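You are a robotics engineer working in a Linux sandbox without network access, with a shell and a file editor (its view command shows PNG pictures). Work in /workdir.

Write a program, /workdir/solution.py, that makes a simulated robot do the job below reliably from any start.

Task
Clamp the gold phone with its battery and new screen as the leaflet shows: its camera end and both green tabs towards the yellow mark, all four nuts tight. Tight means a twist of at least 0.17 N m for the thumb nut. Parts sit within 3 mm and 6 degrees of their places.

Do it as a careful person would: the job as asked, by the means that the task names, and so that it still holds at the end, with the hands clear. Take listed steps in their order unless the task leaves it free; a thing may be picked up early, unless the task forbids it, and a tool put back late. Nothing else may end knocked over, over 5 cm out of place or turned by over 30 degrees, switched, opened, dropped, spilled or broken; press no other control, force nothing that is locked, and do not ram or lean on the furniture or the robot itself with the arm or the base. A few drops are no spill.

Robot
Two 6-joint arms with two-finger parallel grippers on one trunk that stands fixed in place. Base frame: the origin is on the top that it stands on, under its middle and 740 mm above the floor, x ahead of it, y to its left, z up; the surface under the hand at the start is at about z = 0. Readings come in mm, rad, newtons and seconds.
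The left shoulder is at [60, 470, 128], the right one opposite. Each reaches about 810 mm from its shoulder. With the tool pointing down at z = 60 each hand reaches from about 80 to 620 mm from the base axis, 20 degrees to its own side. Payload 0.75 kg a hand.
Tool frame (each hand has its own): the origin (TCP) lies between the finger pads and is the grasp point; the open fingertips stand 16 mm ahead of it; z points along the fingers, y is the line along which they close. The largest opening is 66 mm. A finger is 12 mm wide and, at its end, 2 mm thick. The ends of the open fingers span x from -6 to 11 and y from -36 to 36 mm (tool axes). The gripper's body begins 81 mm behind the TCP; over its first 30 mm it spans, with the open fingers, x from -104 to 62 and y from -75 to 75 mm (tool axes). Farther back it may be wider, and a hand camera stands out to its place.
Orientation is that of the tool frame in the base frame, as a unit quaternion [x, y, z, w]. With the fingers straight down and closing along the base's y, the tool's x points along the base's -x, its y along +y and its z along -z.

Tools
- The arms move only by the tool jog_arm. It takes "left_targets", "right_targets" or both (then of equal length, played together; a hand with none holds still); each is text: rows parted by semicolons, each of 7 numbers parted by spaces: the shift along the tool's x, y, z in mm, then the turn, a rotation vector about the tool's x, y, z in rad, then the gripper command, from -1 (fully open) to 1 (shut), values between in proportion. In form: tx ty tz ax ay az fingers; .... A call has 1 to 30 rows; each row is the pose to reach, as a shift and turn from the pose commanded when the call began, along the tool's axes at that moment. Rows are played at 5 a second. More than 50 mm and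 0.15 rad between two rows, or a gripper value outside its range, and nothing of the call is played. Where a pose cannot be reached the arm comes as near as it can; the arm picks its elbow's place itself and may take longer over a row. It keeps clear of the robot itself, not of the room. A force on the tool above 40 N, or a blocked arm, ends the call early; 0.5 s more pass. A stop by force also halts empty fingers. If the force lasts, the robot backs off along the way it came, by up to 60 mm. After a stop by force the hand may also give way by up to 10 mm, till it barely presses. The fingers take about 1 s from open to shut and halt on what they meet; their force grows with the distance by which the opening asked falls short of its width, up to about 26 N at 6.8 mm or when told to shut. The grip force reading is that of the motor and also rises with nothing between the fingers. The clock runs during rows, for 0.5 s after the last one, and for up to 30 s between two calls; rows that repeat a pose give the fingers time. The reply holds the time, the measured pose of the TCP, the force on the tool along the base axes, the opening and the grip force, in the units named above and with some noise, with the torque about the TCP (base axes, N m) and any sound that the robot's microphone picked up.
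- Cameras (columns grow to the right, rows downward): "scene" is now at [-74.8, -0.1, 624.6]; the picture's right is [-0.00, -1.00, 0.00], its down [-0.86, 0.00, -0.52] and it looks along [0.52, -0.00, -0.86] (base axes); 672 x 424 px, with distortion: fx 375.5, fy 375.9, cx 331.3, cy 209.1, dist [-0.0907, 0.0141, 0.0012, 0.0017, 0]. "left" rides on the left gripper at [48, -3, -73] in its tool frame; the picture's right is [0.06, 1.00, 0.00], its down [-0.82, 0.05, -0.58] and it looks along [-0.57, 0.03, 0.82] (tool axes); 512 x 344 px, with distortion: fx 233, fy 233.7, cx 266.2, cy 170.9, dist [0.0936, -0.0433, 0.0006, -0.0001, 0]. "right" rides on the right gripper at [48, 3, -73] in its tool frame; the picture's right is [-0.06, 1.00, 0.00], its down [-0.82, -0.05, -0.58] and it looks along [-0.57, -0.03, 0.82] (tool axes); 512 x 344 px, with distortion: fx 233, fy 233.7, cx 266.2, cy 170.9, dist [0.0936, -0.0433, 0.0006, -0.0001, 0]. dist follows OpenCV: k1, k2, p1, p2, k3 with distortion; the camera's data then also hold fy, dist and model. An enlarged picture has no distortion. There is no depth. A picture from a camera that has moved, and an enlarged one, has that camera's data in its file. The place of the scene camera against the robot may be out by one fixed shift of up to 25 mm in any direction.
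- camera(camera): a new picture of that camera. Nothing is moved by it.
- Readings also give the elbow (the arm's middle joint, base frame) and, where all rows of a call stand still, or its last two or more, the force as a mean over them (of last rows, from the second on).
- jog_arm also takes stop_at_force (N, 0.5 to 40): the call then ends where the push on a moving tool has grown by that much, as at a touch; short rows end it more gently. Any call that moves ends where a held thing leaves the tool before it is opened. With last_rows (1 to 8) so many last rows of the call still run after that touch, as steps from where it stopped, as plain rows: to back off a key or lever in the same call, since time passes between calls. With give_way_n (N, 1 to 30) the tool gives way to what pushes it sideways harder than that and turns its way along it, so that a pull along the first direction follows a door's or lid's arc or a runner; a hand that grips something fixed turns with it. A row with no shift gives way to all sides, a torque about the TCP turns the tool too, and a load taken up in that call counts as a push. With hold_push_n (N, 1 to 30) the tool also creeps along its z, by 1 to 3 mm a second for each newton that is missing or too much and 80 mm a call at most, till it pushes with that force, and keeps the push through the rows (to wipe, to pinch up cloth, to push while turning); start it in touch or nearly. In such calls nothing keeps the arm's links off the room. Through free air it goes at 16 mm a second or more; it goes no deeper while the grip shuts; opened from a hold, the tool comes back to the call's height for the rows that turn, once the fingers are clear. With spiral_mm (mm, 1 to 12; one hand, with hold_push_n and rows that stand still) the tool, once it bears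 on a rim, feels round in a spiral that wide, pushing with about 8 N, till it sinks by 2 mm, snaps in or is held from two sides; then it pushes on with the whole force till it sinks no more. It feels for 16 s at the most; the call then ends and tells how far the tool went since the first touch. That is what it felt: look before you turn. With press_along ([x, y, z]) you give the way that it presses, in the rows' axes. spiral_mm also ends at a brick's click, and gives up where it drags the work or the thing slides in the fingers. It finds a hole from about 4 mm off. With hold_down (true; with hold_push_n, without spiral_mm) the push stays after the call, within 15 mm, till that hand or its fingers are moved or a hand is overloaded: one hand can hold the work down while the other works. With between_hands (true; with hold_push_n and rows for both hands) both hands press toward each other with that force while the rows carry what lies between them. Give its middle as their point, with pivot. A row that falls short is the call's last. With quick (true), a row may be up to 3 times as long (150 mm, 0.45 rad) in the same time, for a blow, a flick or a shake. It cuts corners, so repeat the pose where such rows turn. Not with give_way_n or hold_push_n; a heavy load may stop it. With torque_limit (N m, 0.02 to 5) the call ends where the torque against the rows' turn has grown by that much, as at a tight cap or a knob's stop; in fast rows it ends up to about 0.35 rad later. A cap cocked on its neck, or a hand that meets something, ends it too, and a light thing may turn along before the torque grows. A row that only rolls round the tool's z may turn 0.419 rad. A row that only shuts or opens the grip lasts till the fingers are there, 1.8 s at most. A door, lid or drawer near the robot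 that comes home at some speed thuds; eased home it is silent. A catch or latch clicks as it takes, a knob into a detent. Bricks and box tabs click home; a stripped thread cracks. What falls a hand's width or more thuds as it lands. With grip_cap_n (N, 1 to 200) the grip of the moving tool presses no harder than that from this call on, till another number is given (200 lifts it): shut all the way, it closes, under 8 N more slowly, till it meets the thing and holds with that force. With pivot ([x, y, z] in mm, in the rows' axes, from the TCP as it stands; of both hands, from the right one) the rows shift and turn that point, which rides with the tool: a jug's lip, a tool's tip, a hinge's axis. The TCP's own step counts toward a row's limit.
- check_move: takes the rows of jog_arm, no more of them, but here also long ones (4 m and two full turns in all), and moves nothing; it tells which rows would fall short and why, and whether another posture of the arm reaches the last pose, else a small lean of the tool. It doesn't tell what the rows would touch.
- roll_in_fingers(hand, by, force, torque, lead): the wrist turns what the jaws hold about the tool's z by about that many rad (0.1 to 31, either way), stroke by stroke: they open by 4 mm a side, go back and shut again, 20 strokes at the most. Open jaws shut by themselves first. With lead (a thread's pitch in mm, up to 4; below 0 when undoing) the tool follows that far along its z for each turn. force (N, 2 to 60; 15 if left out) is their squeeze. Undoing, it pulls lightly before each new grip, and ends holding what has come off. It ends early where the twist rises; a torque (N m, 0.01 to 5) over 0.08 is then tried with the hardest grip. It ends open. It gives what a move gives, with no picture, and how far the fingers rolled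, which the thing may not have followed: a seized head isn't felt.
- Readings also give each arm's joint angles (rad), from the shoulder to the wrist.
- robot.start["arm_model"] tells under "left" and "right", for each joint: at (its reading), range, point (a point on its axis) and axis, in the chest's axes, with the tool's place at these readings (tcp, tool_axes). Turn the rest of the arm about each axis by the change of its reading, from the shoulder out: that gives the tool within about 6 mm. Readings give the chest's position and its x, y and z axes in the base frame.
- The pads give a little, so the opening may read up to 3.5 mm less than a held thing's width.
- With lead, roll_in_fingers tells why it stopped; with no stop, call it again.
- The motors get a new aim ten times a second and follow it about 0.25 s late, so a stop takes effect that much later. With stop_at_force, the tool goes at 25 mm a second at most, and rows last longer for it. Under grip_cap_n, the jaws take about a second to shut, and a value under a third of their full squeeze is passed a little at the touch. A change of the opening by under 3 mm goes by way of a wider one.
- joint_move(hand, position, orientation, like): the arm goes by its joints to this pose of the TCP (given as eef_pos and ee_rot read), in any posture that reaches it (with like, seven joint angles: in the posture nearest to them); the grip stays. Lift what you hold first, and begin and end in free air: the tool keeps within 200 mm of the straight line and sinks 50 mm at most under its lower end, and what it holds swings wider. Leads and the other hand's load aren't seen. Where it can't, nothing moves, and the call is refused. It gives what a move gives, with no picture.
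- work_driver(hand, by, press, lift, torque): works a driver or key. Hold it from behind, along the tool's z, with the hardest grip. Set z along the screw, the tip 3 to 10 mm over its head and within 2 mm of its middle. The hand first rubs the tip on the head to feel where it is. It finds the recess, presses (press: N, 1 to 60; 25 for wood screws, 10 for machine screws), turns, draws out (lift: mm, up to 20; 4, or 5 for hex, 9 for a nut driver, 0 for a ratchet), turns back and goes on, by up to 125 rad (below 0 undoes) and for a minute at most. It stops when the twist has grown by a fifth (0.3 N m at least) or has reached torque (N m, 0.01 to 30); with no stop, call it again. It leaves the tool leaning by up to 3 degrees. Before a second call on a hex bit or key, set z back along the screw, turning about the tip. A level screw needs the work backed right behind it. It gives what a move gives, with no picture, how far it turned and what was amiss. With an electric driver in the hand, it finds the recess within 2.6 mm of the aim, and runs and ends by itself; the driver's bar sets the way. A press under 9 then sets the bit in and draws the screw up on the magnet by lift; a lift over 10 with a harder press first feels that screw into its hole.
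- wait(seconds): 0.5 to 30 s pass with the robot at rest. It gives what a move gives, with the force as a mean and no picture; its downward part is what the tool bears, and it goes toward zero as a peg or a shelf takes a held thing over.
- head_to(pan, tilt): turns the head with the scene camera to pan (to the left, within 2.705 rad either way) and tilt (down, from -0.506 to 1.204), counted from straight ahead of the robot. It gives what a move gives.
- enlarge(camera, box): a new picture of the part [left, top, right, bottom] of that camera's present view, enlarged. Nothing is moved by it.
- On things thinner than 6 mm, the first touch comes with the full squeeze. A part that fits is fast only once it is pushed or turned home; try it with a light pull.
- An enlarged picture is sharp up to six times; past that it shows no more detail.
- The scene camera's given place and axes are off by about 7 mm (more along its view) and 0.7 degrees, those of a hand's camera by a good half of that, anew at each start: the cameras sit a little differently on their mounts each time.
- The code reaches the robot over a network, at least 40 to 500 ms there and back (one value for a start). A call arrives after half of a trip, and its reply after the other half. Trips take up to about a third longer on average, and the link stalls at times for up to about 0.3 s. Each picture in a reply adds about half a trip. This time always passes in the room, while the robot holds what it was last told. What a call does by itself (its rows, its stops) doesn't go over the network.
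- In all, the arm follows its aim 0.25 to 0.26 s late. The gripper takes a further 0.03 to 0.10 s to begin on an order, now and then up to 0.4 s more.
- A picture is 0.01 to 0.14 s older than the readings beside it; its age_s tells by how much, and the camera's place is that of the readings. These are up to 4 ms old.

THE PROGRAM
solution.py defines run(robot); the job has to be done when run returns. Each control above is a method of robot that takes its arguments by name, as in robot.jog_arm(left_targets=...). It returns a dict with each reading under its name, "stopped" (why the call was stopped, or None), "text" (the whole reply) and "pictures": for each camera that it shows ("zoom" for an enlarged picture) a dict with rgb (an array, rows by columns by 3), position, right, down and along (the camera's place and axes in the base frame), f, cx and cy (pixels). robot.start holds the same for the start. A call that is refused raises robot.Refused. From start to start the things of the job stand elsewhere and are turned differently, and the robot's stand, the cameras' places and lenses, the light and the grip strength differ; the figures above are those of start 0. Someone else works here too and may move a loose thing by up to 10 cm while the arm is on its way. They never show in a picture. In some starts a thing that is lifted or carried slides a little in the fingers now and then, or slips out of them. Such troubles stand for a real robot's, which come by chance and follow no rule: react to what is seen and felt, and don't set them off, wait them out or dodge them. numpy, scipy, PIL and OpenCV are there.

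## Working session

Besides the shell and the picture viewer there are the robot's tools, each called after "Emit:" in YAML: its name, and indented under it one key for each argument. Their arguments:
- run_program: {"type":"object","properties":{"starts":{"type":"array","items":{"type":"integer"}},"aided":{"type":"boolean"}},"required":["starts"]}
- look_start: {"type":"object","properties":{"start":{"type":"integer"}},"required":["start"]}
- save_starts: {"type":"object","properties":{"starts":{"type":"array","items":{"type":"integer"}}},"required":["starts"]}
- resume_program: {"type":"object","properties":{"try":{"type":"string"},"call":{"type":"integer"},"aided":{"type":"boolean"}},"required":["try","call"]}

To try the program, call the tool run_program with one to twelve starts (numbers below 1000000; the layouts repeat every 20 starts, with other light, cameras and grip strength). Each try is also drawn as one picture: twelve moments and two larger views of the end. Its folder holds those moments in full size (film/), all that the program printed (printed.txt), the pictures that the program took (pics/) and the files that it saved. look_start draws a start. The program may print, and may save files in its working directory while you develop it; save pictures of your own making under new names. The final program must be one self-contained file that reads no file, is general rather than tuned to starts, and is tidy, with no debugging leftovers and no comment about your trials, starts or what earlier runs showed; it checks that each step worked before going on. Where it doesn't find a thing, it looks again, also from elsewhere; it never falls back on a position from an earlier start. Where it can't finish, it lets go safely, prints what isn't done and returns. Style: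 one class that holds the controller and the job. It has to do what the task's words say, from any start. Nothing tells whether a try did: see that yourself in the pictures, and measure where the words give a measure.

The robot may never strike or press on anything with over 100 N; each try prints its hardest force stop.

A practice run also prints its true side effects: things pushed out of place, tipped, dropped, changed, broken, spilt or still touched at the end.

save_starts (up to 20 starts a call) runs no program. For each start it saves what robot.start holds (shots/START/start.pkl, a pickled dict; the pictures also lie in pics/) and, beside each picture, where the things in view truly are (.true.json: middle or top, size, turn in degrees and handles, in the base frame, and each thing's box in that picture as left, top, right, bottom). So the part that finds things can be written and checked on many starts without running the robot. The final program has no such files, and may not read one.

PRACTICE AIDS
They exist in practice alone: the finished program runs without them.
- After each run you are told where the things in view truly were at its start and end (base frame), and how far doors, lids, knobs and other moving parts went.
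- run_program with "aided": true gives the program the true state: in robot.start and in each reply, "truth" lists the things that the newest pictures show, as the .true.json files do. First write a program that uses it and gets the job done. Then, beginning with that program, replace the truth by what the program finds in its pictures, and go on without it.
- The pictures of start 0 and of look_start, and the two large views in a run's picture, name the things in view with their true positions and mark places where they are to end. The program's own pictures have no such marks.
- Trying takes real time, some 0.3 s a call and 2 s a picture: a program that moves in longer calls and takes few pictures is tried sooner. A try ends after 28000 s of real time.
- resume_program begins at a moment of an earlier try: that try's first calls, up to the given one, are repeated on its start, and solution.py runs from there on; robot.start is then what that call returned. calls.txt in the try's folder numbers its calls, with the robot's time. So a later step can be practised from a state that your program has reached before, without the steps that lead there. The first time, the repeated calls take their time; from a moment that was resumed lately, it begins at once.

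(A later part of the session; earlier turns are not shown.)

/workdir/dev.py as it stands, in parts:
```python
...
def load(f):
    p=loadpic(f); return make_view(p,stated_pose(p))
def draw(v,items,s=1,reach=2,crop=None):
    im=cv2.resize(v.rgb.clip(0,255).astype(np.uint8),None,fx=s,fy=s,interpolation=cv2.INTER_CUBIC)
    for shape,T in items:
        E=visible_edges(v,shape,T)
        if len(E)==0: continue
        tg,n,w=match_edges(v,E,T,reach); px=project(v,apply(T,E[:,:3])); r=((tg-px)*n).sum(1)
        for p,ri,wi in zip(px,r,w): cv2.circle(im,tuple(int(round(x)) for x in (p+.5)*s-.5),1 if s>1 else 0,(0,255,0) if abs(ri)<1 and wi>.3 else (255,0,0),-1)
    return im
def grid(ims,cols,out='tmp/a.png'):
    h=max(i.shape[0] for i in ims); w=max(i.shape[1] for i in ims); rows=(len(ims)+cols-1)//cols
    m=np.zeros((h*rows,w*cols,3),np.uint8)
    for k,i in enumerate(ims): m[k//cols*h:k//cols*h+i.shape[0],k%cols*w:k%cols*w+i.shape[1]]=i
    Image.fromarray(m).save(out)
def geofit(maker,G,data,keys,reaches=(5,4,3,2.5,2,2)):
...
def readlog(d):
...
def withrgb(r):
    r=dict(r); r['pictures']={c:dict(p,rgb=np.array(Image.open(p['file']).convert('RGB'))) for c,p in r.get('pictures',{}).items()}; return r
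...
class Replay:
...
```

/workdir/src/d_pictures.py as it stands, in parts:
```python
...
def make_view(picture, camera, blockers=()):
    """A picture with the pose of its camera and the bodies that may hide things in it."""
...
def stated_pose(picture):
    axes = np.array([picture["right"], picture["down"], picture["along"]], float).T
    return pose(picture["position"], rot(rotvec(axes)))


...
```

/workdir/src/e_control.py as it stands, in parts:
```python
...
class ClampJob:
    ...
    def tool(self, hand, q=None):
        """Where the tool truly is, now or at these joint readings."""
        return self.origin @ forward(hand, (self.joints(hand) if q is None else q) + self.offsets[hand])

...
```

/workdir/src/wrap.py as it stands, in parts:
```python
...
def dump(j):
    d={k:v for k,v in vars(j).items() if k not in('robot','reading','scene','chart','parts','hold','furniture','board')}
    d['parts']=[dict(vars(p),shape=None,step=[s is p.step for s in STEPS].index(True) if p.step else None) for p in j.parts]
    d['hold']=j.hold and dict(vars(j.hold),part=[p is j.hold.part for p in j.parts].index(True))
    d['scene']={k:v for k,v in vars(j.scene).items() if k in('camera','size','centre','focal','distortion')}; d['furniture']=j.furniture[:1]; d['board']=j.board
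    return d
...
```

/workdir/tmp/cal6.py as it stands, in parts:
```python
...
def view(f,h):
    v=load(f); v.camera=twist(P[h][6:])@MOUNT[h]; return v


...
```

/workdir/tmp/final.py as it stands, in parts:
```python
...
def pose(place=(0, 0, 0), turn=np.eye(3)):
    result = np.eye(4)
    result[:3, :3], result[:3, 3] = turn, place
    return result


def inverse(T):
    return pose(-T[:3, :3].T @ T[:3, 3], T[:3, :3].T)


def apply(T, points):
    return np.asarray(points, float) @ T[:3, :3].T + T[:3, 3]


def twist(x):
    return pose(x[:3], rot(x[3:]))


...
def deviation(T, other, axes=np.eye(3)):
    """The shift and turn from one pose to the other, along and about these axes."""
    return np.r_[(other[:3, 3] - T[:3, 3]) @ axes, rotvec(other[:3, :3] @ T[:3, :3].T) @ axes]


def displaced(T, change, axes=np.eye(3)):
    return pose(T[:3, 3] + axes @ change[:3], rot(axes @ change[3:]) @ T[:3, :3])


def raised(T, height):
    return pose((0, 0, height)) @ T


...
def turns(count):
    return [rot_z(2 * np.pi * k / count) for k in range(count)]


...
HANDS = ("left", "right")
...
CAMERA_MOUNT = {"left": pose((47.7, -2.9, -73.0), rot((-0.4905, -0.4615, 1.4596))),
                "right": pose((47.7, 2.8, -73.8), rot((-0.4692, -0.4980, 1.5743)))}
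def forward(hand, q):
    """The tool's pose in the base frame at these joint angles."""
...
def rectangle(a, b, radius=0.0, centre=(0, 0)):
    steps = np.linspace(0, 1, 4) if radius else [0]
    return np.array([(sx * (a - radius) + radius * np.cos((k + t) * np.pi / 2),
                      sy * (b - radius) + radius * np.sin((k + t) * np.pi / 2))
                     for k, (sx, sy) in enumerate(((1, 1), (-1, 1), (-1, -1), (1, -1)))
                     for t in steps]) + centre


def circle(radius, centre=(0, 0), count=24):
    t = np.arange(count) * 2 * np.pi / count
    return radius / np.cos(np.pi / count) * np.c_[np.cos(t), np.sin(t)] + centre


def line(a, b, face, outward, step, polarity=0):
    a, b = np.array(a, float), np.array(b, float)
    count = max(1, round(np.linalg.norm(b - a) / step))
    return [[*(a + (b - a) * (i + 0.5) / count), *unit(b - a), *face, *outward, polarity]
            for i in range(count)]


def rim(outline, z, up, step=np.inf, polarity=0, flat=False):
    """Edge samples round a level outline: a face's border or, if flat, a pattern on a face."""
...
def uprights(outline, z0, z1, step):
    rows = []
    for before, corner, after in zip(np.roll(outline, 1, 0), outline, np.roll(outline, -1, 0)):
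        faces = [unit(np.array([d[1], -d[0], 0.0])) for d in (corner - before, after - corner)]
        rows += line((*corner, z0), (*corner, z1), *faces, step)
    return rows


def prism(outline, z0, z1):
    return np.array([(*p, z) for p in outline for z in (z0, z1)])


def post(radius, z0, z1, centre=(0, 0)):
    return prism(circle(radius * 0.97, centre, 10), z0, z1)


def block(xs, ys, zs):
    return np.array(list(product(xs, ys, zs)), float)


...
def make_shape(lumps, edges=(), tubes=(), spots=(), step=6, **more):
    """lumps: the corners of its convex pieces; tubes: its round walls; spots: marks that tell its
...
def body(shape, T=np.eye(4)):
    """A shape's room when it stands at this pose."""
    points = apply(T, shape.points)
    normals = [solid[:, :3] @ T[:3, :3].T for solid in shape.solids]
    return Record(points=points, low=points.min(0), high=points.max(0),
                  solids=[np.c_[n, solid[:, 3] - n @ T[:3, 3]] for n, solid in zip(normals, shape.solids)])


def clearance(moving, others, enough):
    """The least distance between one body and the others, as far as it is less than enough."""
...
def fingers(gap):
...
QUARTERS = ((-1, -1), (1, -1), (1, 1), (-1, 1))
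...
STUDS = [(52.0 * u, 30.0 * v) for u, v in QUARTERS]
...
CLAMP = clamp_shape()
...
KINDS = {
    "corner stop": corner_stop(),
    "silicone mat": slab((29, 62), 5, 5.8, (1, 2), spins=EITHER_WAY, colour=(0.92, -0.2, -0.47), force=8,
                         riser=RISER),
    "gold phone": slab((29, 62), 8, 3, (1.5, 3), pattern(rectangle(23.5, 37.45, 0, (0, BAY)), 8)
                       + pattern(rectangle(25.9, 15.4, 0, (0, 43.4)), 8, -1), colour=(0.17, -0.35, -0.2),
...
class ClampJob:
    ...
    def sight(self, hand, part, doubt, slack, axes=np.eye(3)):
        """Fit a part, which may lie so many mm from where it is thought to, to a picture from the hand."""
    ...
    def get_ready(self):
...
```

```bash
cd /workdir && head -90 runs/016_start0/dev.txt | cut -c1-170
```

```text
[26 6s] SURVEY 20
[40 73s] CAL left True 14 [ 0.01 -1.06  1.48  4.27 -1.2   0.68] [ 2.5  0.7 -0.5  0.7  0.   1.2] [361.17  37.61  -2.27]
[56 126s] CAL right True 28 [ 0.84  0.34 -0.16 -2.84 -0.7   0.08] [ 0.1 -1.5 -4.2 -0.1 -0.2  0.2] [375.42  48.45  -0.6 ]
[56 126s] PLAN 0 corner stop right cost 0.05 at [ 371. -150.    8.] tilt 1 lean 1 0 seat
[59 138s]   sight corner stop score 0.79 n 92 [ 0.5  0.4 -0.2  1.5  1.9  0.1]
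[61 143s]   settle True 1 miss [ 0.37 -0.18 -0.75] trim [0. 0. 0.]
[62 144s]   fingers 0 gap 24.1 force 17.4
[65 151s]   sight corner stop score 0.73 n 80 [-0.8  0.   0.4 -0.2  1.2 -0. ]
[66 151s]   clamp [-0.3  0.7  0.1  0.  -0.   0.1]
[69 159s]   settle True 3 miss [-0.15 -0.72  0.46] trim [-0.45 -0.68  0.25]
[70 162s]   sink True 7.3 miss [-0.48 -0.62 -0.77] F [-1.7, -2.1, -2.7]
[71 162s]   sight corner stop score 0.73 n 79 [ 0.1 -0.  -0.   0.   0.1  0.1]
[72 164s]   sink True 3.15 miss [ 0.5  -0.56 -0.19] F [4.0, 5.2, 0.1]
[73 166s]   sink False -1.0 miss [ 0.12 -0.65  2.31] F [2.5, 4.5, 2.6]
[78 177s]   settle False 4 miss [1.35 0.8  1.47] trim [-0.12 -0.02  0.44]
[79 179s]   sink True 7.3 miss [-0.26 -0.52  0.34] F [1.0, 0.2, -0.4]
[80 179s]   sight corner stop score 0.74 n 81 [-0.   0.  -0.1 -0.  -0.2 -0. ]
[81 181s]   sink True 3.15 miss [-0.38 -0.87 -0.65] F [-1.8, -3.9, -2.8]
[82 183s]   sink False -1.0 miss [-0.35 -0.93  2.67] F [-3.1, -5.9, -1.0]
[86 191s]   settle True 3 miss [-0.53  0.38 -0.57] trim [ 0.23  0.47 -1.  ]
[87 193s]   sink False 7.3 miss [-0.33  0.18  4.62] F [-2.2, -5.0, 2.7]
[88 193s]   sight corner stop score 0.73 n 79 [-0.  0.  0. -0. -0.  0.]
[93 204s]   settle False 4 miss [ 0.14  0.93 -1.07] trim [-0.48  0.63  0.45]
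[94 206s]   sink False 7.3 miss [0.49 0.98 6.03] F [-2.9, -4.5, 1.1]
[95 206s]   sight corner stop score 0.72 n 77 [-0.  -0.  -0.   0.  -0.1  0. ]
[100 218s]   settle False 4 miss [ 0.91  0.16 -0.26] trim [-0.45  1.07  1.01]
[101 220s]   sink True 7.3 miss [ 0.56 -1.2  -0.01] F [-1.3, -4.1, -2.5]
[102 220s]   sight corner stop score 0.74 n 81 [ 0.   0.  -0.  -0.1  0.1  0. ]
[103 222s]   sink True 3.15 miss [ 1.24 -0.72  1.33] F [-3.7, -5.3, -1.8]
[104 224s]   sink False -1.0 miss [ 0.92 -0.69  2.59] F [-1.9, -3.0, -0.2]
[108 232s]   settle True 3 miss [0.29 0.07 0.33] trim [-0.17  1.65 -0.45]
[109 235s]   sink True 7.3 miss [ 0.61  0.06 -2.97] F [1.5, 0.0, -1.9]
[110 235s]   sight corner stop score 0.74 n 81 [-0.  0. -0. -0. -0. -0.]
[111 237s]   sink True 3.15 miss [0.63 0.71 0.34] F [1.6, 2.9, 0.3]
[112 239s]   sink True -1.0 miss [1.08 0.48 2.23] F [1.3, 0.3, 1.3]
[113 240s]   fingers 31 gap 31.2 force 0.1
[115 243s]   sight corner stop score 0.73 n 99 [ 0.5  1.   1.7  0.4  0.4 -0. ]
[115 243s] PLAN 1 corner stop right cost 0.14 at [ 439. -395.   -1.] tilt 1 lean 1 0 seat
[117 248s]   sight corner stop score 0.76 n 102 [-1.3 -0.9 -0.2  1.3  1.   0.2]
[120 256s]   settle True 2 miss [0.89 0.17 0.92] trim [1.58 0.86 1.15]
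[121 258s]   fingers 0 gap 24.3 force 17.6
[124 265s]   sight corner stop score 0.82 n 91 [ 0.2 -0.1  0.4  0.3  0.3 -0. ]
[125 265s]   clamp [ 0.1  0.7  1.2  0.1 -0.   0.1]
[129 275s]   settle False 4 miss [ 0.36  0.9  -0.09] trim [ 0.18  0.94 -0.5 ]
[130 277s]   sink False 7.3 miss [0.65 0.9  4.65] F [-3.9, -4.5, 0.3]
[131 277s]   sight corner stop score 0.78 n 88 [ 0.1  0.  -0.1 -0.2  0.   0.1]
[135 286s]   settle True 3 miss [-0.44 -0.45 -1.11] trim [-0.75  0.64  0.2 ]
[136 288s]   sink False 7.3 miss [-0.08  0.48  3.88] F [1.3, 1.6, 3.6]
[137 288s]   sight corner stop score 0.81 n 90 [-0.   0.   0.  -0.1  0.   0. ]
[142 299s]   settle False 4 miss [ 0.5  -0.37  1.94] trim [-0.11  0.83 -0.16]
[143 302s]   sink False 7.3 miss [0.61 0.53 4.64] F [-2.0, -0.9, 1.3]
[144 302s]   sight corner stop score 0.78 n 88 [ 0.  0. -0. -0. -0. -0.]
[149 313s]   settle True 4 miss [0.06 0.34 0.05] trim [0.89 0.98 0.61]
[150 315s]   sink False 7.3 miss [0.43 1.33 4.67] F [-0.1, -0.7, 2.7]
[151 315s]   sight corner stop score 0.8 n 89 [ 0.  0. -0. -0. -0.  0.]
[156 326s]   settle True 4 miss [ 0.04 -0.33 -1.31] trim [-0.09  0.75  0.15]
[157 328s]   sink False 7.3 miss [ 0.13 -0.63  3.59] F [-5.0, -5.9, -2.1]
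[158 328s]   sight corner stop score 0.8 n 89 [ 0.  0. -0. -0.  0. -0.]
[160 332s]   settle True 1 miss [ 0.02 -0.49  0.85] trim [-0.09  0.75  0.15]
[161 334s]   sink True 7.3 miss [-0.33 -0.09 -0.88] F [-0.8, -0.3, -1.0]
[162 334s]   sight corner stop score 0.76 n 85 [-0.  -0.   0.   0.1 -0.   0. ]
[163 336s]   sink True 3.15 miss [-0.5  -0.11  0.34] F [-5.0, -5.5, -2.9]
[164 338s]   sink True -1.0 miss [0.06 0.04 1.13] F [0.1, 0.6, -0.1]
[165 339s]   fingers 31 gap 31.4 force 0.0
[167 342s]   sight corner stop score 0.74 n 87 [-0.9 -0.1  0.6  1.2  0.1  0.1]
[167 342s] PLAN 2 corner stop left cost 0.06 at [170.  94.  -0.] tilt 1 lean 1 0 seat
[171 355s]   sight corner stop score 0.88 n 135 [ 2.2  1.3 -1.7 -1.8  1.7 -0. ]
[174 363s]   settle True 2 miss [ 1.29 -0.1  -0.35] trim [ 1.26 -1.07  0.18]
[175 364s]   fingers 0 gap 24.1 force 17.1
[178 373s]   sight corner stop score 0.75 n 103 [-1.3  3.1  0.2 -0.1 -0.3  0.7]
[179 373s] SETBACK in sight_clamp the clamp is not where it was
[181 381s]   sight corner stop score 0.86 n 115 [-0.1 -0.1  0.1  0.2  0.1  0.3]
[184 386s]   fingers 35 gap 35.1 force 0.1
[188 396s] SURVEY 20
[188 396s] PLAN 2 corner stop left cost 1.06 at [173.  94.  -3.] tilt 2 lean 2 0 seat
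[190 402s]   sight corner stop score 0.83 n 138 [-0.1 -0.7 -0.2  0.2 -0.4  0. ]
[192 407s]   settle True 1 miss [-0.28  0.56  0.19] trim [0. 0. 0.]
[193 409s]   fingers 0 gap 24.1 force 17.5
[196 417s]   sight corner stop score 0.82 n 112 [-0.5  2.9 -0.3 -0.3 -0.3  0.1]
[197 417s] SETBACK in sight_clamp the clamp is not where it was
[199 425s]   sight corner stop score 0.81 n 111 [-0.1 -0.1  0.1  0.2  0.   0.2]
[202 430s]   fingers 35 gap 35.1 force 0.1
[206 440s] SURVEY 20
[206 440s] PLAN 2 corner stop left cost 2.06 at [172.  93.  -3.] tilt 2 lean 2 0 seat
[208 446s]   sight corner stop score 0.82 n 136 [-0.1 -0.7 -0.2 -0.1 -0.1  0.1]
[211 453s]   settle True 2 miss [ 1.05 -0.61  0.35] trim [ 0.58 -1.35 -0.29]
[212 455s]   fingers 0 gap 24.1 force 17.7
[215 464s]   sight corner stop score 0.81 n 116 [ 1.   2.9 -0.5  0.1  0.3 -0.2]
[216 464s] SETBACK in sight_clamp the clamp is not where it was
[218 471s]   sight corner stop score 0.84 n 118 [-0.1 -0.1  0.   0.3  0.   0.1]
```

```bash
cd /workdir && grep -n "CAL\|PLAN\|clamp \[" runs/016_start2/dev.txt | head -14 | cut -c1-150; grep -A42 "PLAN 3" runs/016_start2/dev.txt | head -48 | cut -c1-130; grep -A8 "PLAN 4" runs/016_start0/dev.txt | head -12 | cut -c1-130; ls -la --time-style=full-iso runs/016_start2/ | cut -c25-; sed -n '1,3p;$p' runs/016_start2/calls.txt | cut -c1-200
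```

```text
2:[48 70s] CAL left True 14 [ 0.   -0.24 -0.1   2.68 -0.1  -1.52] [-3.1 -0.2  6.4  0.2 -0.4 -0.1] [316.05  -4.64   2.12]
3:[65 116s] CAL right True 28 [-0.03 -0.08 -0.07 -0.17 -0.1   0.74] [ 2.8 -1.9 -1.   0.4 -0.4  0.3] [323.6    0.02   2.2 ]
4:[65 116s] PLAN 0 corner stop right cost 0.03 at [ 454. -415.    2.] tilt 1 lean 1 0 seat
9:[76 140s]   clamp [ 0.3  0.3  0.1 -0.  -0.1  0. ]
17:[86 157s] PLAN 1 corner stop right cost 0.01 at [ 361. -379.   11.] tilt 1 lean 1 0 seat
22:[95 175s]   clamp [ 0.1  0.1  0.2 -0.  -0.1  0. ]
30:[106 193s] PLAN 2 corner stop left cost 0.23 at [ 107. -108.    2.] tilt 1 lean 1 0 seat
35:[120 225s]   clamp [ 0.1 -0.2  0.2 -0.  -0.1  0.1]
43:[131 244s] PLAN 3 corner stop right cost 1.2 at [ 426. -325.   11.] tilt 1 lean 15 15 seat
48:[142 267s]   clamp [ 0.   0.5  0.1 -0.  -0.1  0.1]
96:[236 427s] PLAN 3 corner stop right cost 2.2 at [ 427. -326.    9.] tilt 1 lean 16 15 seat
101:[246 447s]   clamp [ 0.3  0.8  0.1  0.  -0.2  0. ]
150:[336 598s] PLAN 3 corner stop right cost 3.2 at [ 427. -328.    9.] tilt 1 lean 16 15 seat
155:[348 622s]   clamp [ 0.3  0.7  0.   0.  -0.2  0. ]
[131 244s] PLAN 3 corner stop right cost 1.2 at [ 426. -325.   11.] tilt 1 lean 15 15 seat
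[135 254s]   sight corner stop score 0.89 n 129 [ 1.6 -0.7 -0.9 -0.2 -0.3  0.2]
[137 258s]   settle True 1 miss [ 0.05  0.75 -0.69] trim [0. 0. 0.]
[138 260s]   fingers 0 gap 24.3 force 18.9
[141 267s]   sight corner stop score 0.81 n 132 [ 0.6  0.1  0.2 -0.   0.3 -0.1]
[142 267s]   clamp [ 0.   0.5  0.1 -0.  -0.1  0.1]
[146 276s]   settle False 4 miss [ 0.   -0.77 -1.98] trim [-0.31  1.45  1.11]
[147 278s]   sink True 7.3 miss [ 0.15 -0.24 -0.06] F [-0.4, -1.8, -0.7]
[148 278s]   sight corner stop score 0.79 n 130 [ 0.   0.  -0.  -0.1 -0.   0. ]
[149 280s]   sink True 3.15 miss [0.99 0.32 2.07] F [0.5, 2.0, 1.3]
[150 282s]   sink False -1.0 miss [0.95 0.28 4.51] F [-4.4, -8.2, 0.6]
[153 287s]   settle True 2 miss [-0.33  0.37 -0.24] trim [-0.42  0.96  0.75]
[154 289s]   sink True 7.3 miss [-0.04 -0.26 -1.05] F [3.7, 6.4, -0.8]
[155 289s]   sight corner stop score 0.8 n 130 [ 0.  -0.  -0.   0.   0.   0.1]
[156 291s]   sink True 3.15 miss [ 0.21 -0.01  0.  ] F [-1.5, -4.3, 0.0]
[157 293s]   sink False -1.0 miss [0.03 0.33 3.85] F [-0.7, -0.9, 0.7]
[162 302s]   settle True 4 miss [-0.07 -0.07 -0.34] trim [0.72 0.22 0.9 ]
[163 304s]   sink True 7.3 miss [-0.32  0.03  0.85] F [1.1, 2.0, -0.4]
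[164 304s]   sight corner stop score 0.79 n 130 [-0.   0.   0.  -0.   0.  -0.1]
[165 306s]   sink True 3.15 miss [-0.6   0.06  0.18] F [0.8, 1.0, -1.0]
[166 308s]   sink False -1.0 miss [-0.22  0.43  3.96] F [-1.1, -3.0, -0.3]
[171 318s]   settle False 4 miss [-0.03 -0.72  1.95] trim [-0.    2.01  1.17]
[172 320s]   sink False 7.3 miss [ 0.66 -0.29  3.63] F [0.7, 1.9, 3.7]
[173 320s]   sight corner stop score 0.78 n 128 [ 0.   0.  -0.1 -0.   0.1 -0. ]
[178 331s]   settle True 4 miss [ 0.46 -0.02  0.5 ] trim [0.64 0.79 0.43]
[179 333s]   sink False 7.3 miss [0.54 1.82 4.91] F [-1.0, -1.2, 1.3]
[180 333s]   sight corner stop score 0.77 n 126 [ 0.   0.  -0.  -0.1  0.3  0.1]
[185 343s]   settle False 4 miss [ 0.28 -0.51 -2.23] trim [0.02 0.94 2.47]
[186 344s]   sink False 7.3 miss [0.67 0.11 4.15] F [-2.9, -6.6, -0.6]
[187 344s]   sight corner stop score 0.8 n 131 [ 0.   0.  -0.  -0.  -0.  -0.1]
[192 354s]   settle False 4 miss [-0.46 -1.62 -2.51] trim [0.78 1.7  2.93]
[193 356s]   sink False 7.3 miss [0.74 1.96 4.71] F [0.3, 1.8, 1.0]
[194 356s]   sight corner stop score 0.79 n 129 [-0.  -0.   0.  -0.  -0.   0.1]
[199 366s]   settle True 4 miss [-0.03 -0.33  0.08] trim [1.14 0.79 0.76]
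[200 368s]   sink False 7.3 miss [0.58 2.22 4.99] F [0.8, 1.1, 0.9]
[201 368s]   sight corner stop score 0.79 n 128 [ 0.1  0.  -0.1 -0.   0.3 -0. ]
[206 378s]   settle True 4 miss [0.29 0.26 0.36] trim [-0.53  1.42  0.54]
[207 380s]   sink False 7.3 miss [1.37 1.48 5.11] F [0.7, 2.4, 1.4]
[208 380s]   sight corner stop score 0.77 n 122 [ 0.   0.  -0.  -0.   0.1 -0. ]
[213 390s]   settle False 4 miss [0.13 1.25 0.81] trim [-0.26  1.33  1.72]
[214 392s]   sink False 7.3 miss [1.31 1.14 5.01] F [-1.4, -1.9, 1.2]
[215 392s]   sight corner stop score 0.79 n 129 [-0.  0.  0. -0. -0.  0.]
[218 398s]   settle True 2 miss [ 0.39  0.4  -1.13] trim [0.01 0.73 0.29]
--
[236 427s] PLAN 3 corner stop right cost 2.2 at [ 427. -326.    9.] tilt 1 lean 16 15 seat
[238 432s]   sight corner stop score 0.88 n 128 [ 0.2 -0.6  0.1 -0.1 -0.2  0.1]
[241 438s]   settle True 2 miss [0.1  0.24 0.19] trim [1.36 0.44 1.22]
[242 440s]   fingers 0 gap 24.3 force 19.2
[300 659s] PLAN 4 silicone mat left cost 0.04 at [278. 406.  16.] tilt 0 lean 0 0 seat
[302 664s]   sight silicone mat score 0.95 n 87 [-0.5  2.1 -7.1 -0.2  0.1 -0.1]
[305 671s]   settle True 2 miss [-0.54  0.46 -0.84] trim [ 0.08 -0.45  0.75]
[306 673s]   fingers 0 gap 57.6 force 7.1
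[310 684s]   sight silicone mat score 0.88 n 75 [-1.2  2.8 -0.3  0.1  0.5  0.7]
[311 684s] SETBACK in sight_clamp the clamp is not where it was
[314 693s]   sight silicone mat score 0.94 n 80 [-0.6 -0.   0.2  0.   0.   0. ]
[317 699s]   fingers 68 gap 65.5 force 0.1
[321 708s] SURVEY 20
[321 708s] PLAN 4 silicone mat left cost 1.04 at [277. 408.   9.] tilt 0 lean 0 0 seat
[323 714s]   sight silicone mat score 0.95 n 86 [-0.2  1.1 -0.2  0.  -0.   0.1]
[326 722s]   settle True 2 miss [ 0.43 -0.99 -0.56] trim [ 2.06 -0.8   0.85]

t    4096 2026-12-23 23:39:28.619926729 +0000 .
t    4096 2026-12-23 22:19:22.307724007 +0000 ..
t   29556 1970-01-01 00:00:00.000000000 +0000 calls.txt
t   52357 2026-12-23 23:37:38.223922073 +0000 dev.txt
t    4096 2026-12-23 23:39:28.067926706 +0000 film
t 1422517 1970-01-01 00:00:00.000000000 +0000 film.png
t  157026 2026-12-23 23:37:20.791921337 +0000 fits.pkl
t 5901142 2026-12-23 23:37:38.175922071 +0000 log.pkl
t   20480 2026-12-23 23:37:38.164923856 +0000 pics
t     859 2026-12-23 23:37:38.223922073 +0000 printed.txt
t   75364 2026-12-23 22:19:22.294033870 +0000 solution.py
t  666649 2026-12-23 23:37:38.223922073 +0000 states.pkl
1 1.8 s joint_move
2 3.6 s joint_move
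3 4.8 s head_to
1422 2559.7 s camera
```

```bash
cd /workdir && cat > tmp/r1.py <<'E'
exec(open('dev.py').read())
R=Replay(sys.argv[1]); j=ClampJob(R); ims=[]
_l=locate
def locate(view,shape,poses,*a,**k):
    f=_l(view,shape,poses,*a,**k)
    if view.size[0]==512:
        print('clamp' if shape is CLAMP else '      tips',round(f.score,2),round(f.count),np.r_[deviation(poses[0] if shape is not CLAMP else np.eye(4),f.pose,poses[0][:3,:3] if shape is not CLAMP else np.eye(3))]*[1,1,1,57,57,57])
        if shape is not CLAMP: ims.append(draw(view,[(shape,f.pose)],2)[200:520,200:880])
    return f
j.get_ready()
for s in j.sightings:
    camera = j.tool(s.hand, s.q) @ j.mount[s.hand] if s.on_clamp else j.mount[s.hand]
    d=deviation(np.eye(4), s.seen @ inverse(camera), s.axes); print(s.hand,s.on_clamp,d*[1,1,1,57,57,57],np.linalg.norm(s.weight@d).round(1))
pickle.dump((j.sightings,j.origin),open('tmp/sight.pkl','wb'))
grid([ims[i] for i in (0,3,7,10)],2)
E
python3 tmp/r1.py runs/016_start0
```

```text
clamp 0.83 385 [ 8.26 -5.32 -6.4   2.76 -2.8  -1.57]
      tips 0.59 65 [-1.61  1.5  -0.23 -0.    0.   -0.  ]
clamp 0.77 331 [-2.45 -3.28  1.15 -0.81 -0.31  0.27]
      tips 0.59 64 [-0.37  0.02 -2.26  0.    0.01  0.01]
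clamp 0.74 372 [-4.23 -9.44  4.23 -0.4  -0.56 -0.7 ]
      tips 0.74 82 [ 0.03 -0.39 -0.1   0.2  -0.02 -0.5 ]
clamp 0.8 404 [ 2.82  4.21  0.01  0.23 -0.03 -0.09]
      tips 0.77 85 [ 0.33 -0.46 -0.24  0.16  0.04 -0.34]
clamp 0.81 430 [-3.66  0.65 -1.56 -0.01 -0.4  -0.04]
      tips 0.8 88 [ 0.4  -0.17 -1.09  0.06  0.02 -0.12]
clamp 0.85 418 [-2.2   0.15 -1.83 -1.19 -0.79  0.96]
      tips 0.73 80 [ 0.43 -0.13 -1.04  0.06  0.02 -0.1 ]
clamp 0.81 394 [-0.47  2.62 -1.06 -1.   -1.15  0.29]
      tips 0.8 88 [ 0.44 -0.26 -1.39  0.06  0.02 -0.1 ]
clamp 0.71 322 [ 3.51 11.88 -2.33  0.58  2.83  0.98]
      tips 0.87 95 [ 0.33  1.5   3.94  0.06  0.02 -0.15]
clamp 0.75 379 [ 0.3   0.94  1.66  0.36 -0.2  -0.24]
      tips 0.83 91 [-0.04 -0.05  0.63  0.01  0.01 -0.02]
clamp 0.71 302 [-0.61 -0.86  0.02 -0.4  -0.09  0.29]
      tips 0.86 94 [ 0.    0.    0.33  0.01  0.01 -0.04]
clamp 0.65 316 [ 0.76 -0.2   0.61 -0.08 -0.33 -0.22]
      tips 0.91 100 [ 0.07  0.04 -0.21 -0.02  0.    0.01]
clamp 0.72 343 [-0.63 -0.49 -0.34 -0.3   0.1  -0.07]
      tips 0.92 101 [ 0.08  0.07 -0.1  -0.02  0.02  0.01]
clamp 0.64 333 [ 0.83 -0.   -0.32 -0.33  0.07 -0.03]
      tips 0.88 97 [ 0.    0.04  0.09  0.03  0.02 -0.06]
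clamp 0.67 295 [ 0.08 -0.3   0.47 -0.35 -0.18 -0.17]
      tips 0.88 97 [-0.   -0.12  0.11  0.02  0.01 -0.08]
left True [-2.07  0.55  0.65  0.81 -0.34  0.21] 9.0
left False [ 0.33 -1.   -0.83  0.18 -0.39  1.29] 3.3
left True [-0.3   0.38  1.02  0.32  0.35 -0.09] 2.9
left False [ 1.32 -0.51 -2.89 -0.97  0.58  0.69] 3.8
left True [-0.48  2.09 -0.2  -0.28  0.33  0.  ] 7.4
left False [ 0.12 -1.91 -1.12 -0.44 -0.4   0.65] 4.0
left True [-4.2  -1.23 -0.98 -0.03 -0.13  0.1 ] 16.5
left False [ 0.56  0.28 -1.83  0.3   0.   -0.17] 3.4
left True [ 1.36  0.87  0.14 -0.06  0.18  0.08] 5.8
left False [-0.63 -0.87 -1.89  0.12  0.05 -0.26] 3.8
left True [ 1.24  0.31  1.08  0.87  0.57 -0.6 ] 8.6
left False [-0.56 -0.34 -1.85 -0.27 -0.12 -0.1 ] 3.0
left True [ 0.36 -2.3   0.98  0.87  1.   -0.19] 12.4
left False [-0.37  0.1  -2.01 -0.   -0.13 -0.15] 3.6
right True [-0.15 -0.11  0.25  0.09 -0.12  0.08] 1.2
right False [ 0.14  0.18 -0.41 -0.19  0.07  0.01] 0.9
right True [-0.02 -0.15 -0.42  0.12  0.06  0.09] 1.6
right False [-0.09 -0.11  0.11  0.14 -0.02 -0.07] 0.5
right True [ 0.13  0.07 -0.29  0.15  0.08 -0.11] 1.4
right False [-0.15 -0.08  0.19 -0.05  0.07 -0.01] 0.6
right True [-0.18  0.3  -0.2   0.1   0.19  0.11] 1.3
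right False [-0.    0.22 -0.1   0.03 -0.04 -0.02] 0.5
right True [ 0.46  0.34  0.11  0.27 -0.07  0.05] 2.2
right False [-0.01  0.11 -0.11  0.05  0.    0.02] 0.4
right True [-0.46 -0.02  0.33  0.25 -0.13  0.02] 2.3
right False [ 0.01 -0.01  0.05  0.01 -0.07 -0.05] 0.3
right True [-0.01  0.24 -0.46  0.33  0.14  0.14] 1.5
right False [ 0.09 -0.05  0.09 -0.02 -0.   -0.07] 0.5
```

```bash
cd /workdir && cat > tmp/r2.py <<'E'
exec(open('dev.py').read())
S,O=pickle.load(open('tmp/sight.pkl','rb'))
for hand in HANDS:
  C=[s for s in S if s.hand==hand and s.on_clamp]
  def res(x,show=0):
    org=O@twist(x[:6]); M=displaced(CAMERA_MOUNT[hand],x[12:18]); out=[]
    for s in C:
        d=deviation(np.eye(4), s.seen @ inverse(org@forward(hand,s.q+x[6:12])@M), s.axes); out.append(d*[1,1,1,200,200,200])
        if show: print(s.q,d*[1,1,1,57,57,57])
    return np.r_[np.concatenate(out),x/np.array([40,40,40,.1,.1,.1]+[.3]*6+[30]*3+[.2]*3)]
  x=least_squares(res,np.zeros(18)).x; res(x,1); print(hand,x[:3],np.degrees(x[3:12]),x[12:15],np.degrees(x[15:]))
L=readlog('runs/016_start0'); r=L[0][2]
for h in HANDS:
    T=pose(r[h+'_eef_pos'],Rotation.from_quat(r[h+'_ee_rot']).as_matrix()); print(deviation(CAMERA_MOUNT[h],inverse(T)@stated_pose(r['pictures'][h]))*[1,1,1,57,57,57],{k:v for k,v in r['pictures'][h].items() if k in('f','fy','cx','cy','dist','age_s')})
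E
python3 tmp/r2.py
```

```text
[ 0.89  0.3   1.43  0.03  1.24 -0.17] [ 0.26  0.28  0.25  0.   -0.09 -0.01]
[ 1.13  0.15  1.78 -0.55  0.75 -2.28] [ 0.08  0.15 -0.05  0.03 -0.08 -0.05]
[ 0.59  0.13  2.02  0.83  0.69 -2.02] [ 0.02  0.17 -0.19  0.11  0.06 -0.06]
[ 1.32  1.03  0.36 -0.8   1.99 -1.94] [-0.42  0.48 -0.17 -0.13  0.02  0.1 ]
[ 0.81  0.78  0.63  0.1   1.78 -1.82] [ 0.29 -0.51  0.33 -0.06 -0.03  0.01]
[0.58 0.78 0.85 0.62 1.77 0.72] [-0.16 -0.41 -0.12 -0.05  0.12  0.04]
[0.89 0.46 1.18 0.1  1.33 2.39] [-0.06 -0.19 -0.02  0.1  -0.01 -0.03]
left [ 1.9  -0.26  0.  ] [-0.26 -0.72 -0.13 -1.79  0.6   0.49  4.48 -0.56  0.04] [ 5.   -3.8  -7.79] [ 0.02 -0.1   0.41]
[ 1.04  0.55  1.03 -0.01  1.38  0.02] [-0.18 -0.14  0.33 -0.08 -0.1   0.07]
[ 0.75  0.74  0.79  0.48  1.44 -2.37] [-0.18 -0.18 -0.37 -0.03  0.01 -0.  ]
[ 1.18  0.4   1.39 -0.42  0.92 -2.26] [ 0.13 -0.04 -0.15 -0.09  0.1  -0.1 ]
[ 0.75  0.27  1.78  0.83  0.63 -1.74] [ 0.12  0.1   0.08 -0.15  0.08 -0.03]
[ 0.88  0.92  0.34  0.22  1.83 -1.16] [ 0.25  0.32  0.12  0.12 -0.06  0.01]
[ 1.13  0.92  0.37 -0.11  1.79  1.1 ] [-0.35 -0.19  0.3   0.08 -0.09  0.03]
[0.82 0.42 1.36 0.55 0.95 2.2 ] [ 0.22  0.13 -0.31  0.15  0.06  0.02]
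right [ 0.59 -0.32 -1.58] [ 0.26 -0.09  0.19  0.84  0.36 -0.19 -2.85 -0.56  0.17] [ 0.24 -1.36 -5.14] [-0.1  -0.23  0.24]
[-0.38  0.03 -0.09 -0.13  0.    0.06] {'f': 233.0, 'cx': 266.2, 'cy': 170.9, 'fy': 233.7, 'dist': array([ 0.09, -0.04,  0.  , -0.  ,  0.  ]), 'age_s': 0.03}
[ 0.07 -0.5   0.2  -0.12 -0.02 -0.06] {'f': 233.0, 'cx': 266.2, 'cy': 170.9, 'fy': 233.7, 'dist': array([ 0.09, -0.04,  0.  , -0.  ,  0.  ]), 'age_s': 0.044}
```

```bash
cd /workdir && sed -n '5,42p' runs/016_start2/dev.txt | grep -v "settle\|fingers" | cut -c1-110; cat >> dev.py <<'E'
def readall(f):
    f=open(f,'rb'); L=[]
    while True:
        try: L.append(pickle.load(f))
        except EOFError: return L
def picture(L,n): return list(withrgb(L[n][2])['pictures'].values())[0]
def showfits(d,ns,cols=3,s=1,extra=[]):
    L=readlog(d); ims=[]
    for n,kind,T0,T,cam,tool,gap,held,score in readall(d+'/fits.pkl'):
        if n in ns:
            v=make_view(picture(L,n),cam,[body(fingers(round(gap)),tool)]); im=draw(v,[(KINDS[kind],T)]+extra,2); cv2.putText(im,f'{n} {score:.2f}',(4,24),0,.9,(255,255,0),2); ims.append(cv2.resize(im,None,fx=s/2,fy=s/2,interpolation=cv2.INTER_AREA))
    grid(ims,cols)
E
python3 -c "
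exec(open('dev.py').read())
showfits('runs/016_start2',(86,106,131,155),2,1.3,[(CLAMP,np.eye(4))])"
```

```text
[68 126s]   sight corner stop score 0.86 n 116 [ 0.6 -0.4 -0.5  1.1  0.6  0.1]
[75 140s]   sight corner stop score 0.86 n 94 [-0.1 -0.   0.1 -0.1 -0.   0.2]
[76 140s]   clamp [ 0.3  0.3  0.1 -0.  -0.1  0. ]
[80 150s]   sink True 7.3 miss [ 0.45  0.88 -0.02] F [0.8, 1.5, -1.0]
[81 150s]   sight corner stop score 0.81 n 88 [ 0. -0.  0.  0.  0.  0.]
[82 152s]   sink True 3.15 miss [ 0.32  0.4  -0.25] F [-1.7, 0.0, -1.7]
[83 153s]   sink True -1.0 miss [0.26 1.15 1.48] F [-1.0, -0.4, -1.4]
[86 157s]   sight corner stop score 0.81 n 97 [ 0.3  1.5  0.4  0.9 -0.2 -0.5]
[86 157s] PLAN 1 corner stop right cost 0.01 at [ 361. -379.   11.] tilt 1 lean 1 0 seat
[88 162s]   sight corner stop score 0.79 n 96 [ 2.1 -0.3 -1.2  1.2 -0.9 -0.3]
[94 175s]   sight corner stop score 0.85 n 96 [ 1.  -0.1  0.  -0.1  0.9  0.2]
[95 175s]   clamp [ 0.1  0.1  0.2 -0.  -0.1  0. ]
[100 186s]   sink True 7.3 miss [-0.39  0.52  0.76] F [-2.3, -1.6, -1.2]
[101 186s]   sight corner stop score 0.82 n 93 [ 0.  -0.  -0.1  0.  -0.   0. ]
[102 188s]   sink True 3.15 miss [-0.18  0.53  0.57] F [-1.2, -0.7, -2.2]
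[103 190s]   sink True -1.0 miss [-0.28  0.81  1.46] F [0.8, 1.9, 0.4]
[106 193s]   sight corner stop score 0.77 n 104 [-0.   1.1  0.5  0.4 -0.2 -0.2]
[106 193s] PLAN 2 corner stop left cost 0.23 at [ 107. -108.    2.] tilt 1 lean 1 0 seat
[111 208s]   sight corner stop score 0.73 n 98 [ 0.4 -0.5 -1.6 -0.6  1.  -0.1]
[119 225s]   sight corner stop score 0.8 n 85 [-1.   0.2  1.1 -0.4  0.   0.1]
[120 225s]   clamp [ 0.1 -0.2  0.2 -0.  -0.1  0.1]
[125 236s]   sink True 7.3 miss [-0.81 -0.17 -0.15] F [-3.1, 4.2, -2.2]
[126 236s]   sight corner stop score 0.82 n 88 [-0.1  0.1  0.1 -0.2  0.  -0.1]
[127 238s]   sink True 3.15 miss [-0.01 -0.    1.48] F [-2.1, 4.4, -1.2]
[128 240s]   sink True -1.0 miss [-0.11 -0.53  2.23] F [0.5, -0.6, -1.0]
[131 244s]   sight corner stop score 0.85 n 114 [-0.1 -0.3  0.8 -0.1 -0.   0.2]
```

View /workdir/tmp/a.png

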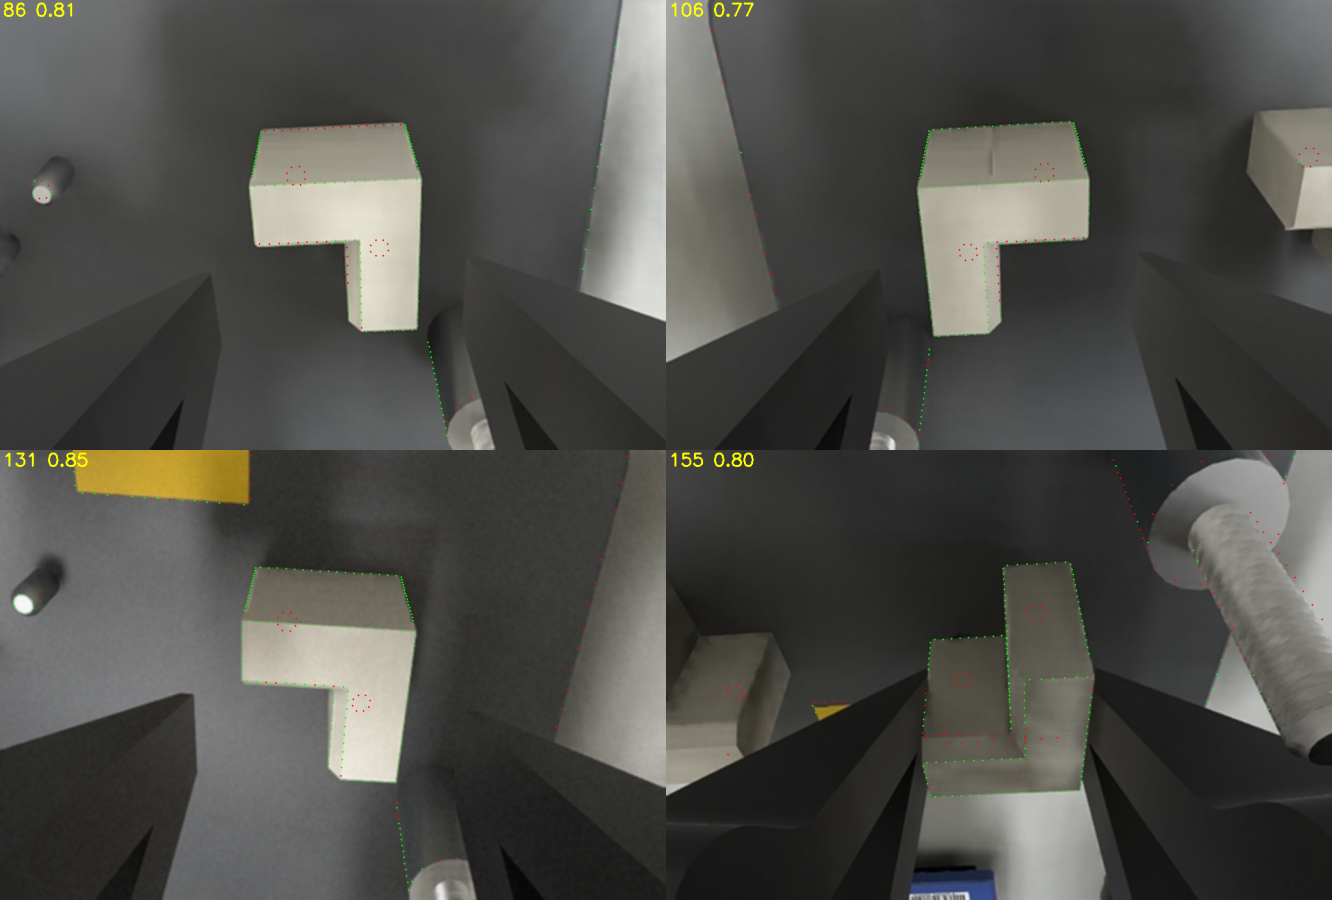

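```bash
cd /workdir && cat > tmp/r3.py <<'E'
exec(open('dev.py').read())
d='runs/016_start2'; L=readlog(d); FT=readall(d+'/fits.pkl')
for n,kind,T0,T,cam,tool,gap,held,score in FT:
    if n==155:
        for z in (0,-2,-4,-6):
            t=raised(tool,z); F=fingers(round(gap)); print(z,'part z',round(T[2,3]+z,1),[round(float(clearance(body(make_shape([F.points[:0].reshape(0,3).tolist()+l]) if 0 else F,t),[body(make_shape([post(r,a,b,STUDS[3])]))],20)),1) for r,a,b in((7,18,51),(3,51,81))], clearance(body(F,t),[body(CLAMP)],20))
        print(apply(inverse(raised(tool,-4)),[(*STUDS[3],81),(*STUDS[3],51)]),gap)
def stop(x=28.2,y=61.2,z=18,H=28,leg=11,top=9.05,ch=24.2,w=12.5):
    def outline(leg): return np.array([(-w,-w),(w,-w),(w,leg-12.5),(leg-12.5,leg-12.5),(leg-12.5,w),(-w,w)])
    return np.array(rim(outline(top),H,1,1.7)+rim(outline(leg),0,-1,1.7)+uprights(outline(leg),0,24.2,1.7)+line((w,leg-12.5,ch),(leg-12.5,leg-12.5,ch),(0,1,0),(0,.85,.5),1.7)+line((leg-12.5,w,ch),(leg-12.5,leg-12.5,ch),(1,0,0),(.85,0,.5),1.7))
def mk(a=75,b=100,rt=17.1,rb=7.6,ma=14.3,mb=6.3,my=89.1,ct=51,st=81.1,cr=7,pt=30.3,p1x=35,p1y=54.4,p2x=21.4,p2y=67.9,sx=52,sy=30,x=28.2,y=61.2,z=18,H=28,leg=11,top=9.05,ch=24.2,w=12.5,k=0):
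    o=rectangle(a,b,8); E=rim(o,rt,1,4.3,-1)+rim(o,rb,-1,4.3,-1)+rim(rectangle(ma,mb,0,(0,my)),18.2,1,2.2,1,True); lumps=[prism(rectangle(74.5,99.5,8),8,17)]; tubes=[]
    for i,(u,v) in enumerate(QUARTERS):
        s=(sx*u,sy*v); lumps+=[post(7,18,51,STUDS[i]),post(3,51,80.5,STUDS[i])]; tubes+=[(*s,cr,18,51),(*s,3,51,80)]; E+=rim(circle(cr,s,14),ct,1)+rim(circle(2,s,8),st,1)
        if i<k:
            T=pose((x*u,y*v,z),turns(4)[i]); e=stop(H=H,leg=leg,top=top,ch=ch,w=w); e=np.c_[apply(T,e[:,:3]),e[:,3:6]@T[:3,:3].T,e[:,6:9]@T[:3,:3].T,e[:,9:12]@T[:3,:3].T,e[:,12]]; E+=e.tolist()
            lg=np.vstack([block((-12.3,12.3),(-12.3,-1.8),(.5,24)),block((-12.3,12.3),(-12.3,-3.8),[27.8])]); T0=pose((28*u,60.8*v,18.5),turns(4)[i]); lumps+=[apply(T0,lg),apply(T0,lg[:,[1,0,2]])]
        else:
            for p in((p1x*u,p1y*v),(p2x*u,p2y*v)): E+=rim(circle(1.6,p,8),pt,1,polarity=1)
    return make_shape(lumps,E,tubes)
data=[]
for d,ks in(('runs/016_start2',[(76,0),(95,1),(120,2),(142,3),(246,3),(348,3)]),('runs/016_start0',[(66,0),(125,1)])):
    L=readlog(d); FT={f[0]:f for f in readall(d+'/fits.pkl')}
    for n,k in ks:
        _,kind,T0,T,cam,tool,gap,held,score=FT[n-1]; data.append([make_view(picture(L,n),cam,[body(fingers(round(gap)),tool),body(KINDS[kind],T)]),np.eye(4),(3,3,3,.02,.02,.02),dict(k=k)])
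for d in('runs/016_start2','runs/016_start0'):
    R=Replay(d); j=ClampJob(R); _l=locate
    def locate(view,shape,*a,**k):
        f=_l(view,shape,*a,**k)
        if view.size[0]==512 and shape is CLAMP: data.append([Record(**vars(view)),f.pose,(3,3,3,.02,.02,.02),dict(k=0)])
        return f
    j.get_ready(); locate=_l
# final scene zooms are left out
G=dict(a=75,b=100,rt=17.1,rb=7.6,ma=14.3,mb=6.3,my=89.1,ct=51,st=81.1,cr=7,pt=30.3,p1x=35,p1y=54.4,p2x=21.4,p2y=67.9,sx=52,sy=30,x=28,y=60.8,z=18.5,H=28,leg=11,top=9.05,ch=24.2,w=12.5)
G=geofit(mk,G,data,[k for k in G if k not in('sx','H')],(3,2,2,1.5,1.5))
grid([draw(d[0],[(mk(**G,**d[3]),d[1])],2,1.5) for d in (data[3],data[2])],2)
E
python3 tmp/r3.py
```

```text
0 part z 24.3 [12.3, 4.9] 2.9929887051516815
-2 part z 22.3 [10.7, 3.6] 3.1318435955416213
-4 part z 20.3 [10.7, 1.6] 2.0352056714119016
-6 part z 18.3 [9.9, -0.3] 0.10567366920604115
[[ 27.9   23.63 -47.58]
 [ 35.8   23.72 -18.64]] 24.3
{'a': 75.02, 'b': 100.05, 'rt': 17.04, 'rb': 7.32, 'ma': 14.19, 'mb': 6.16, 'my': 88.96, 'ct': 50.83, 'st': 80.91, 'cr': 7.01, 'pt': 30.1, 'p1x': 34.9, 'p1y': 54.37, 'p2x': 21.4, 'p2y': 67.85, 'sy': 29.99, 'x': 28.01, 'y': 60.65, 'z': 18.36, 'leg': 11.03, 'top': 9.2, 'ch': 24.31, 'w': 12.37}
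```

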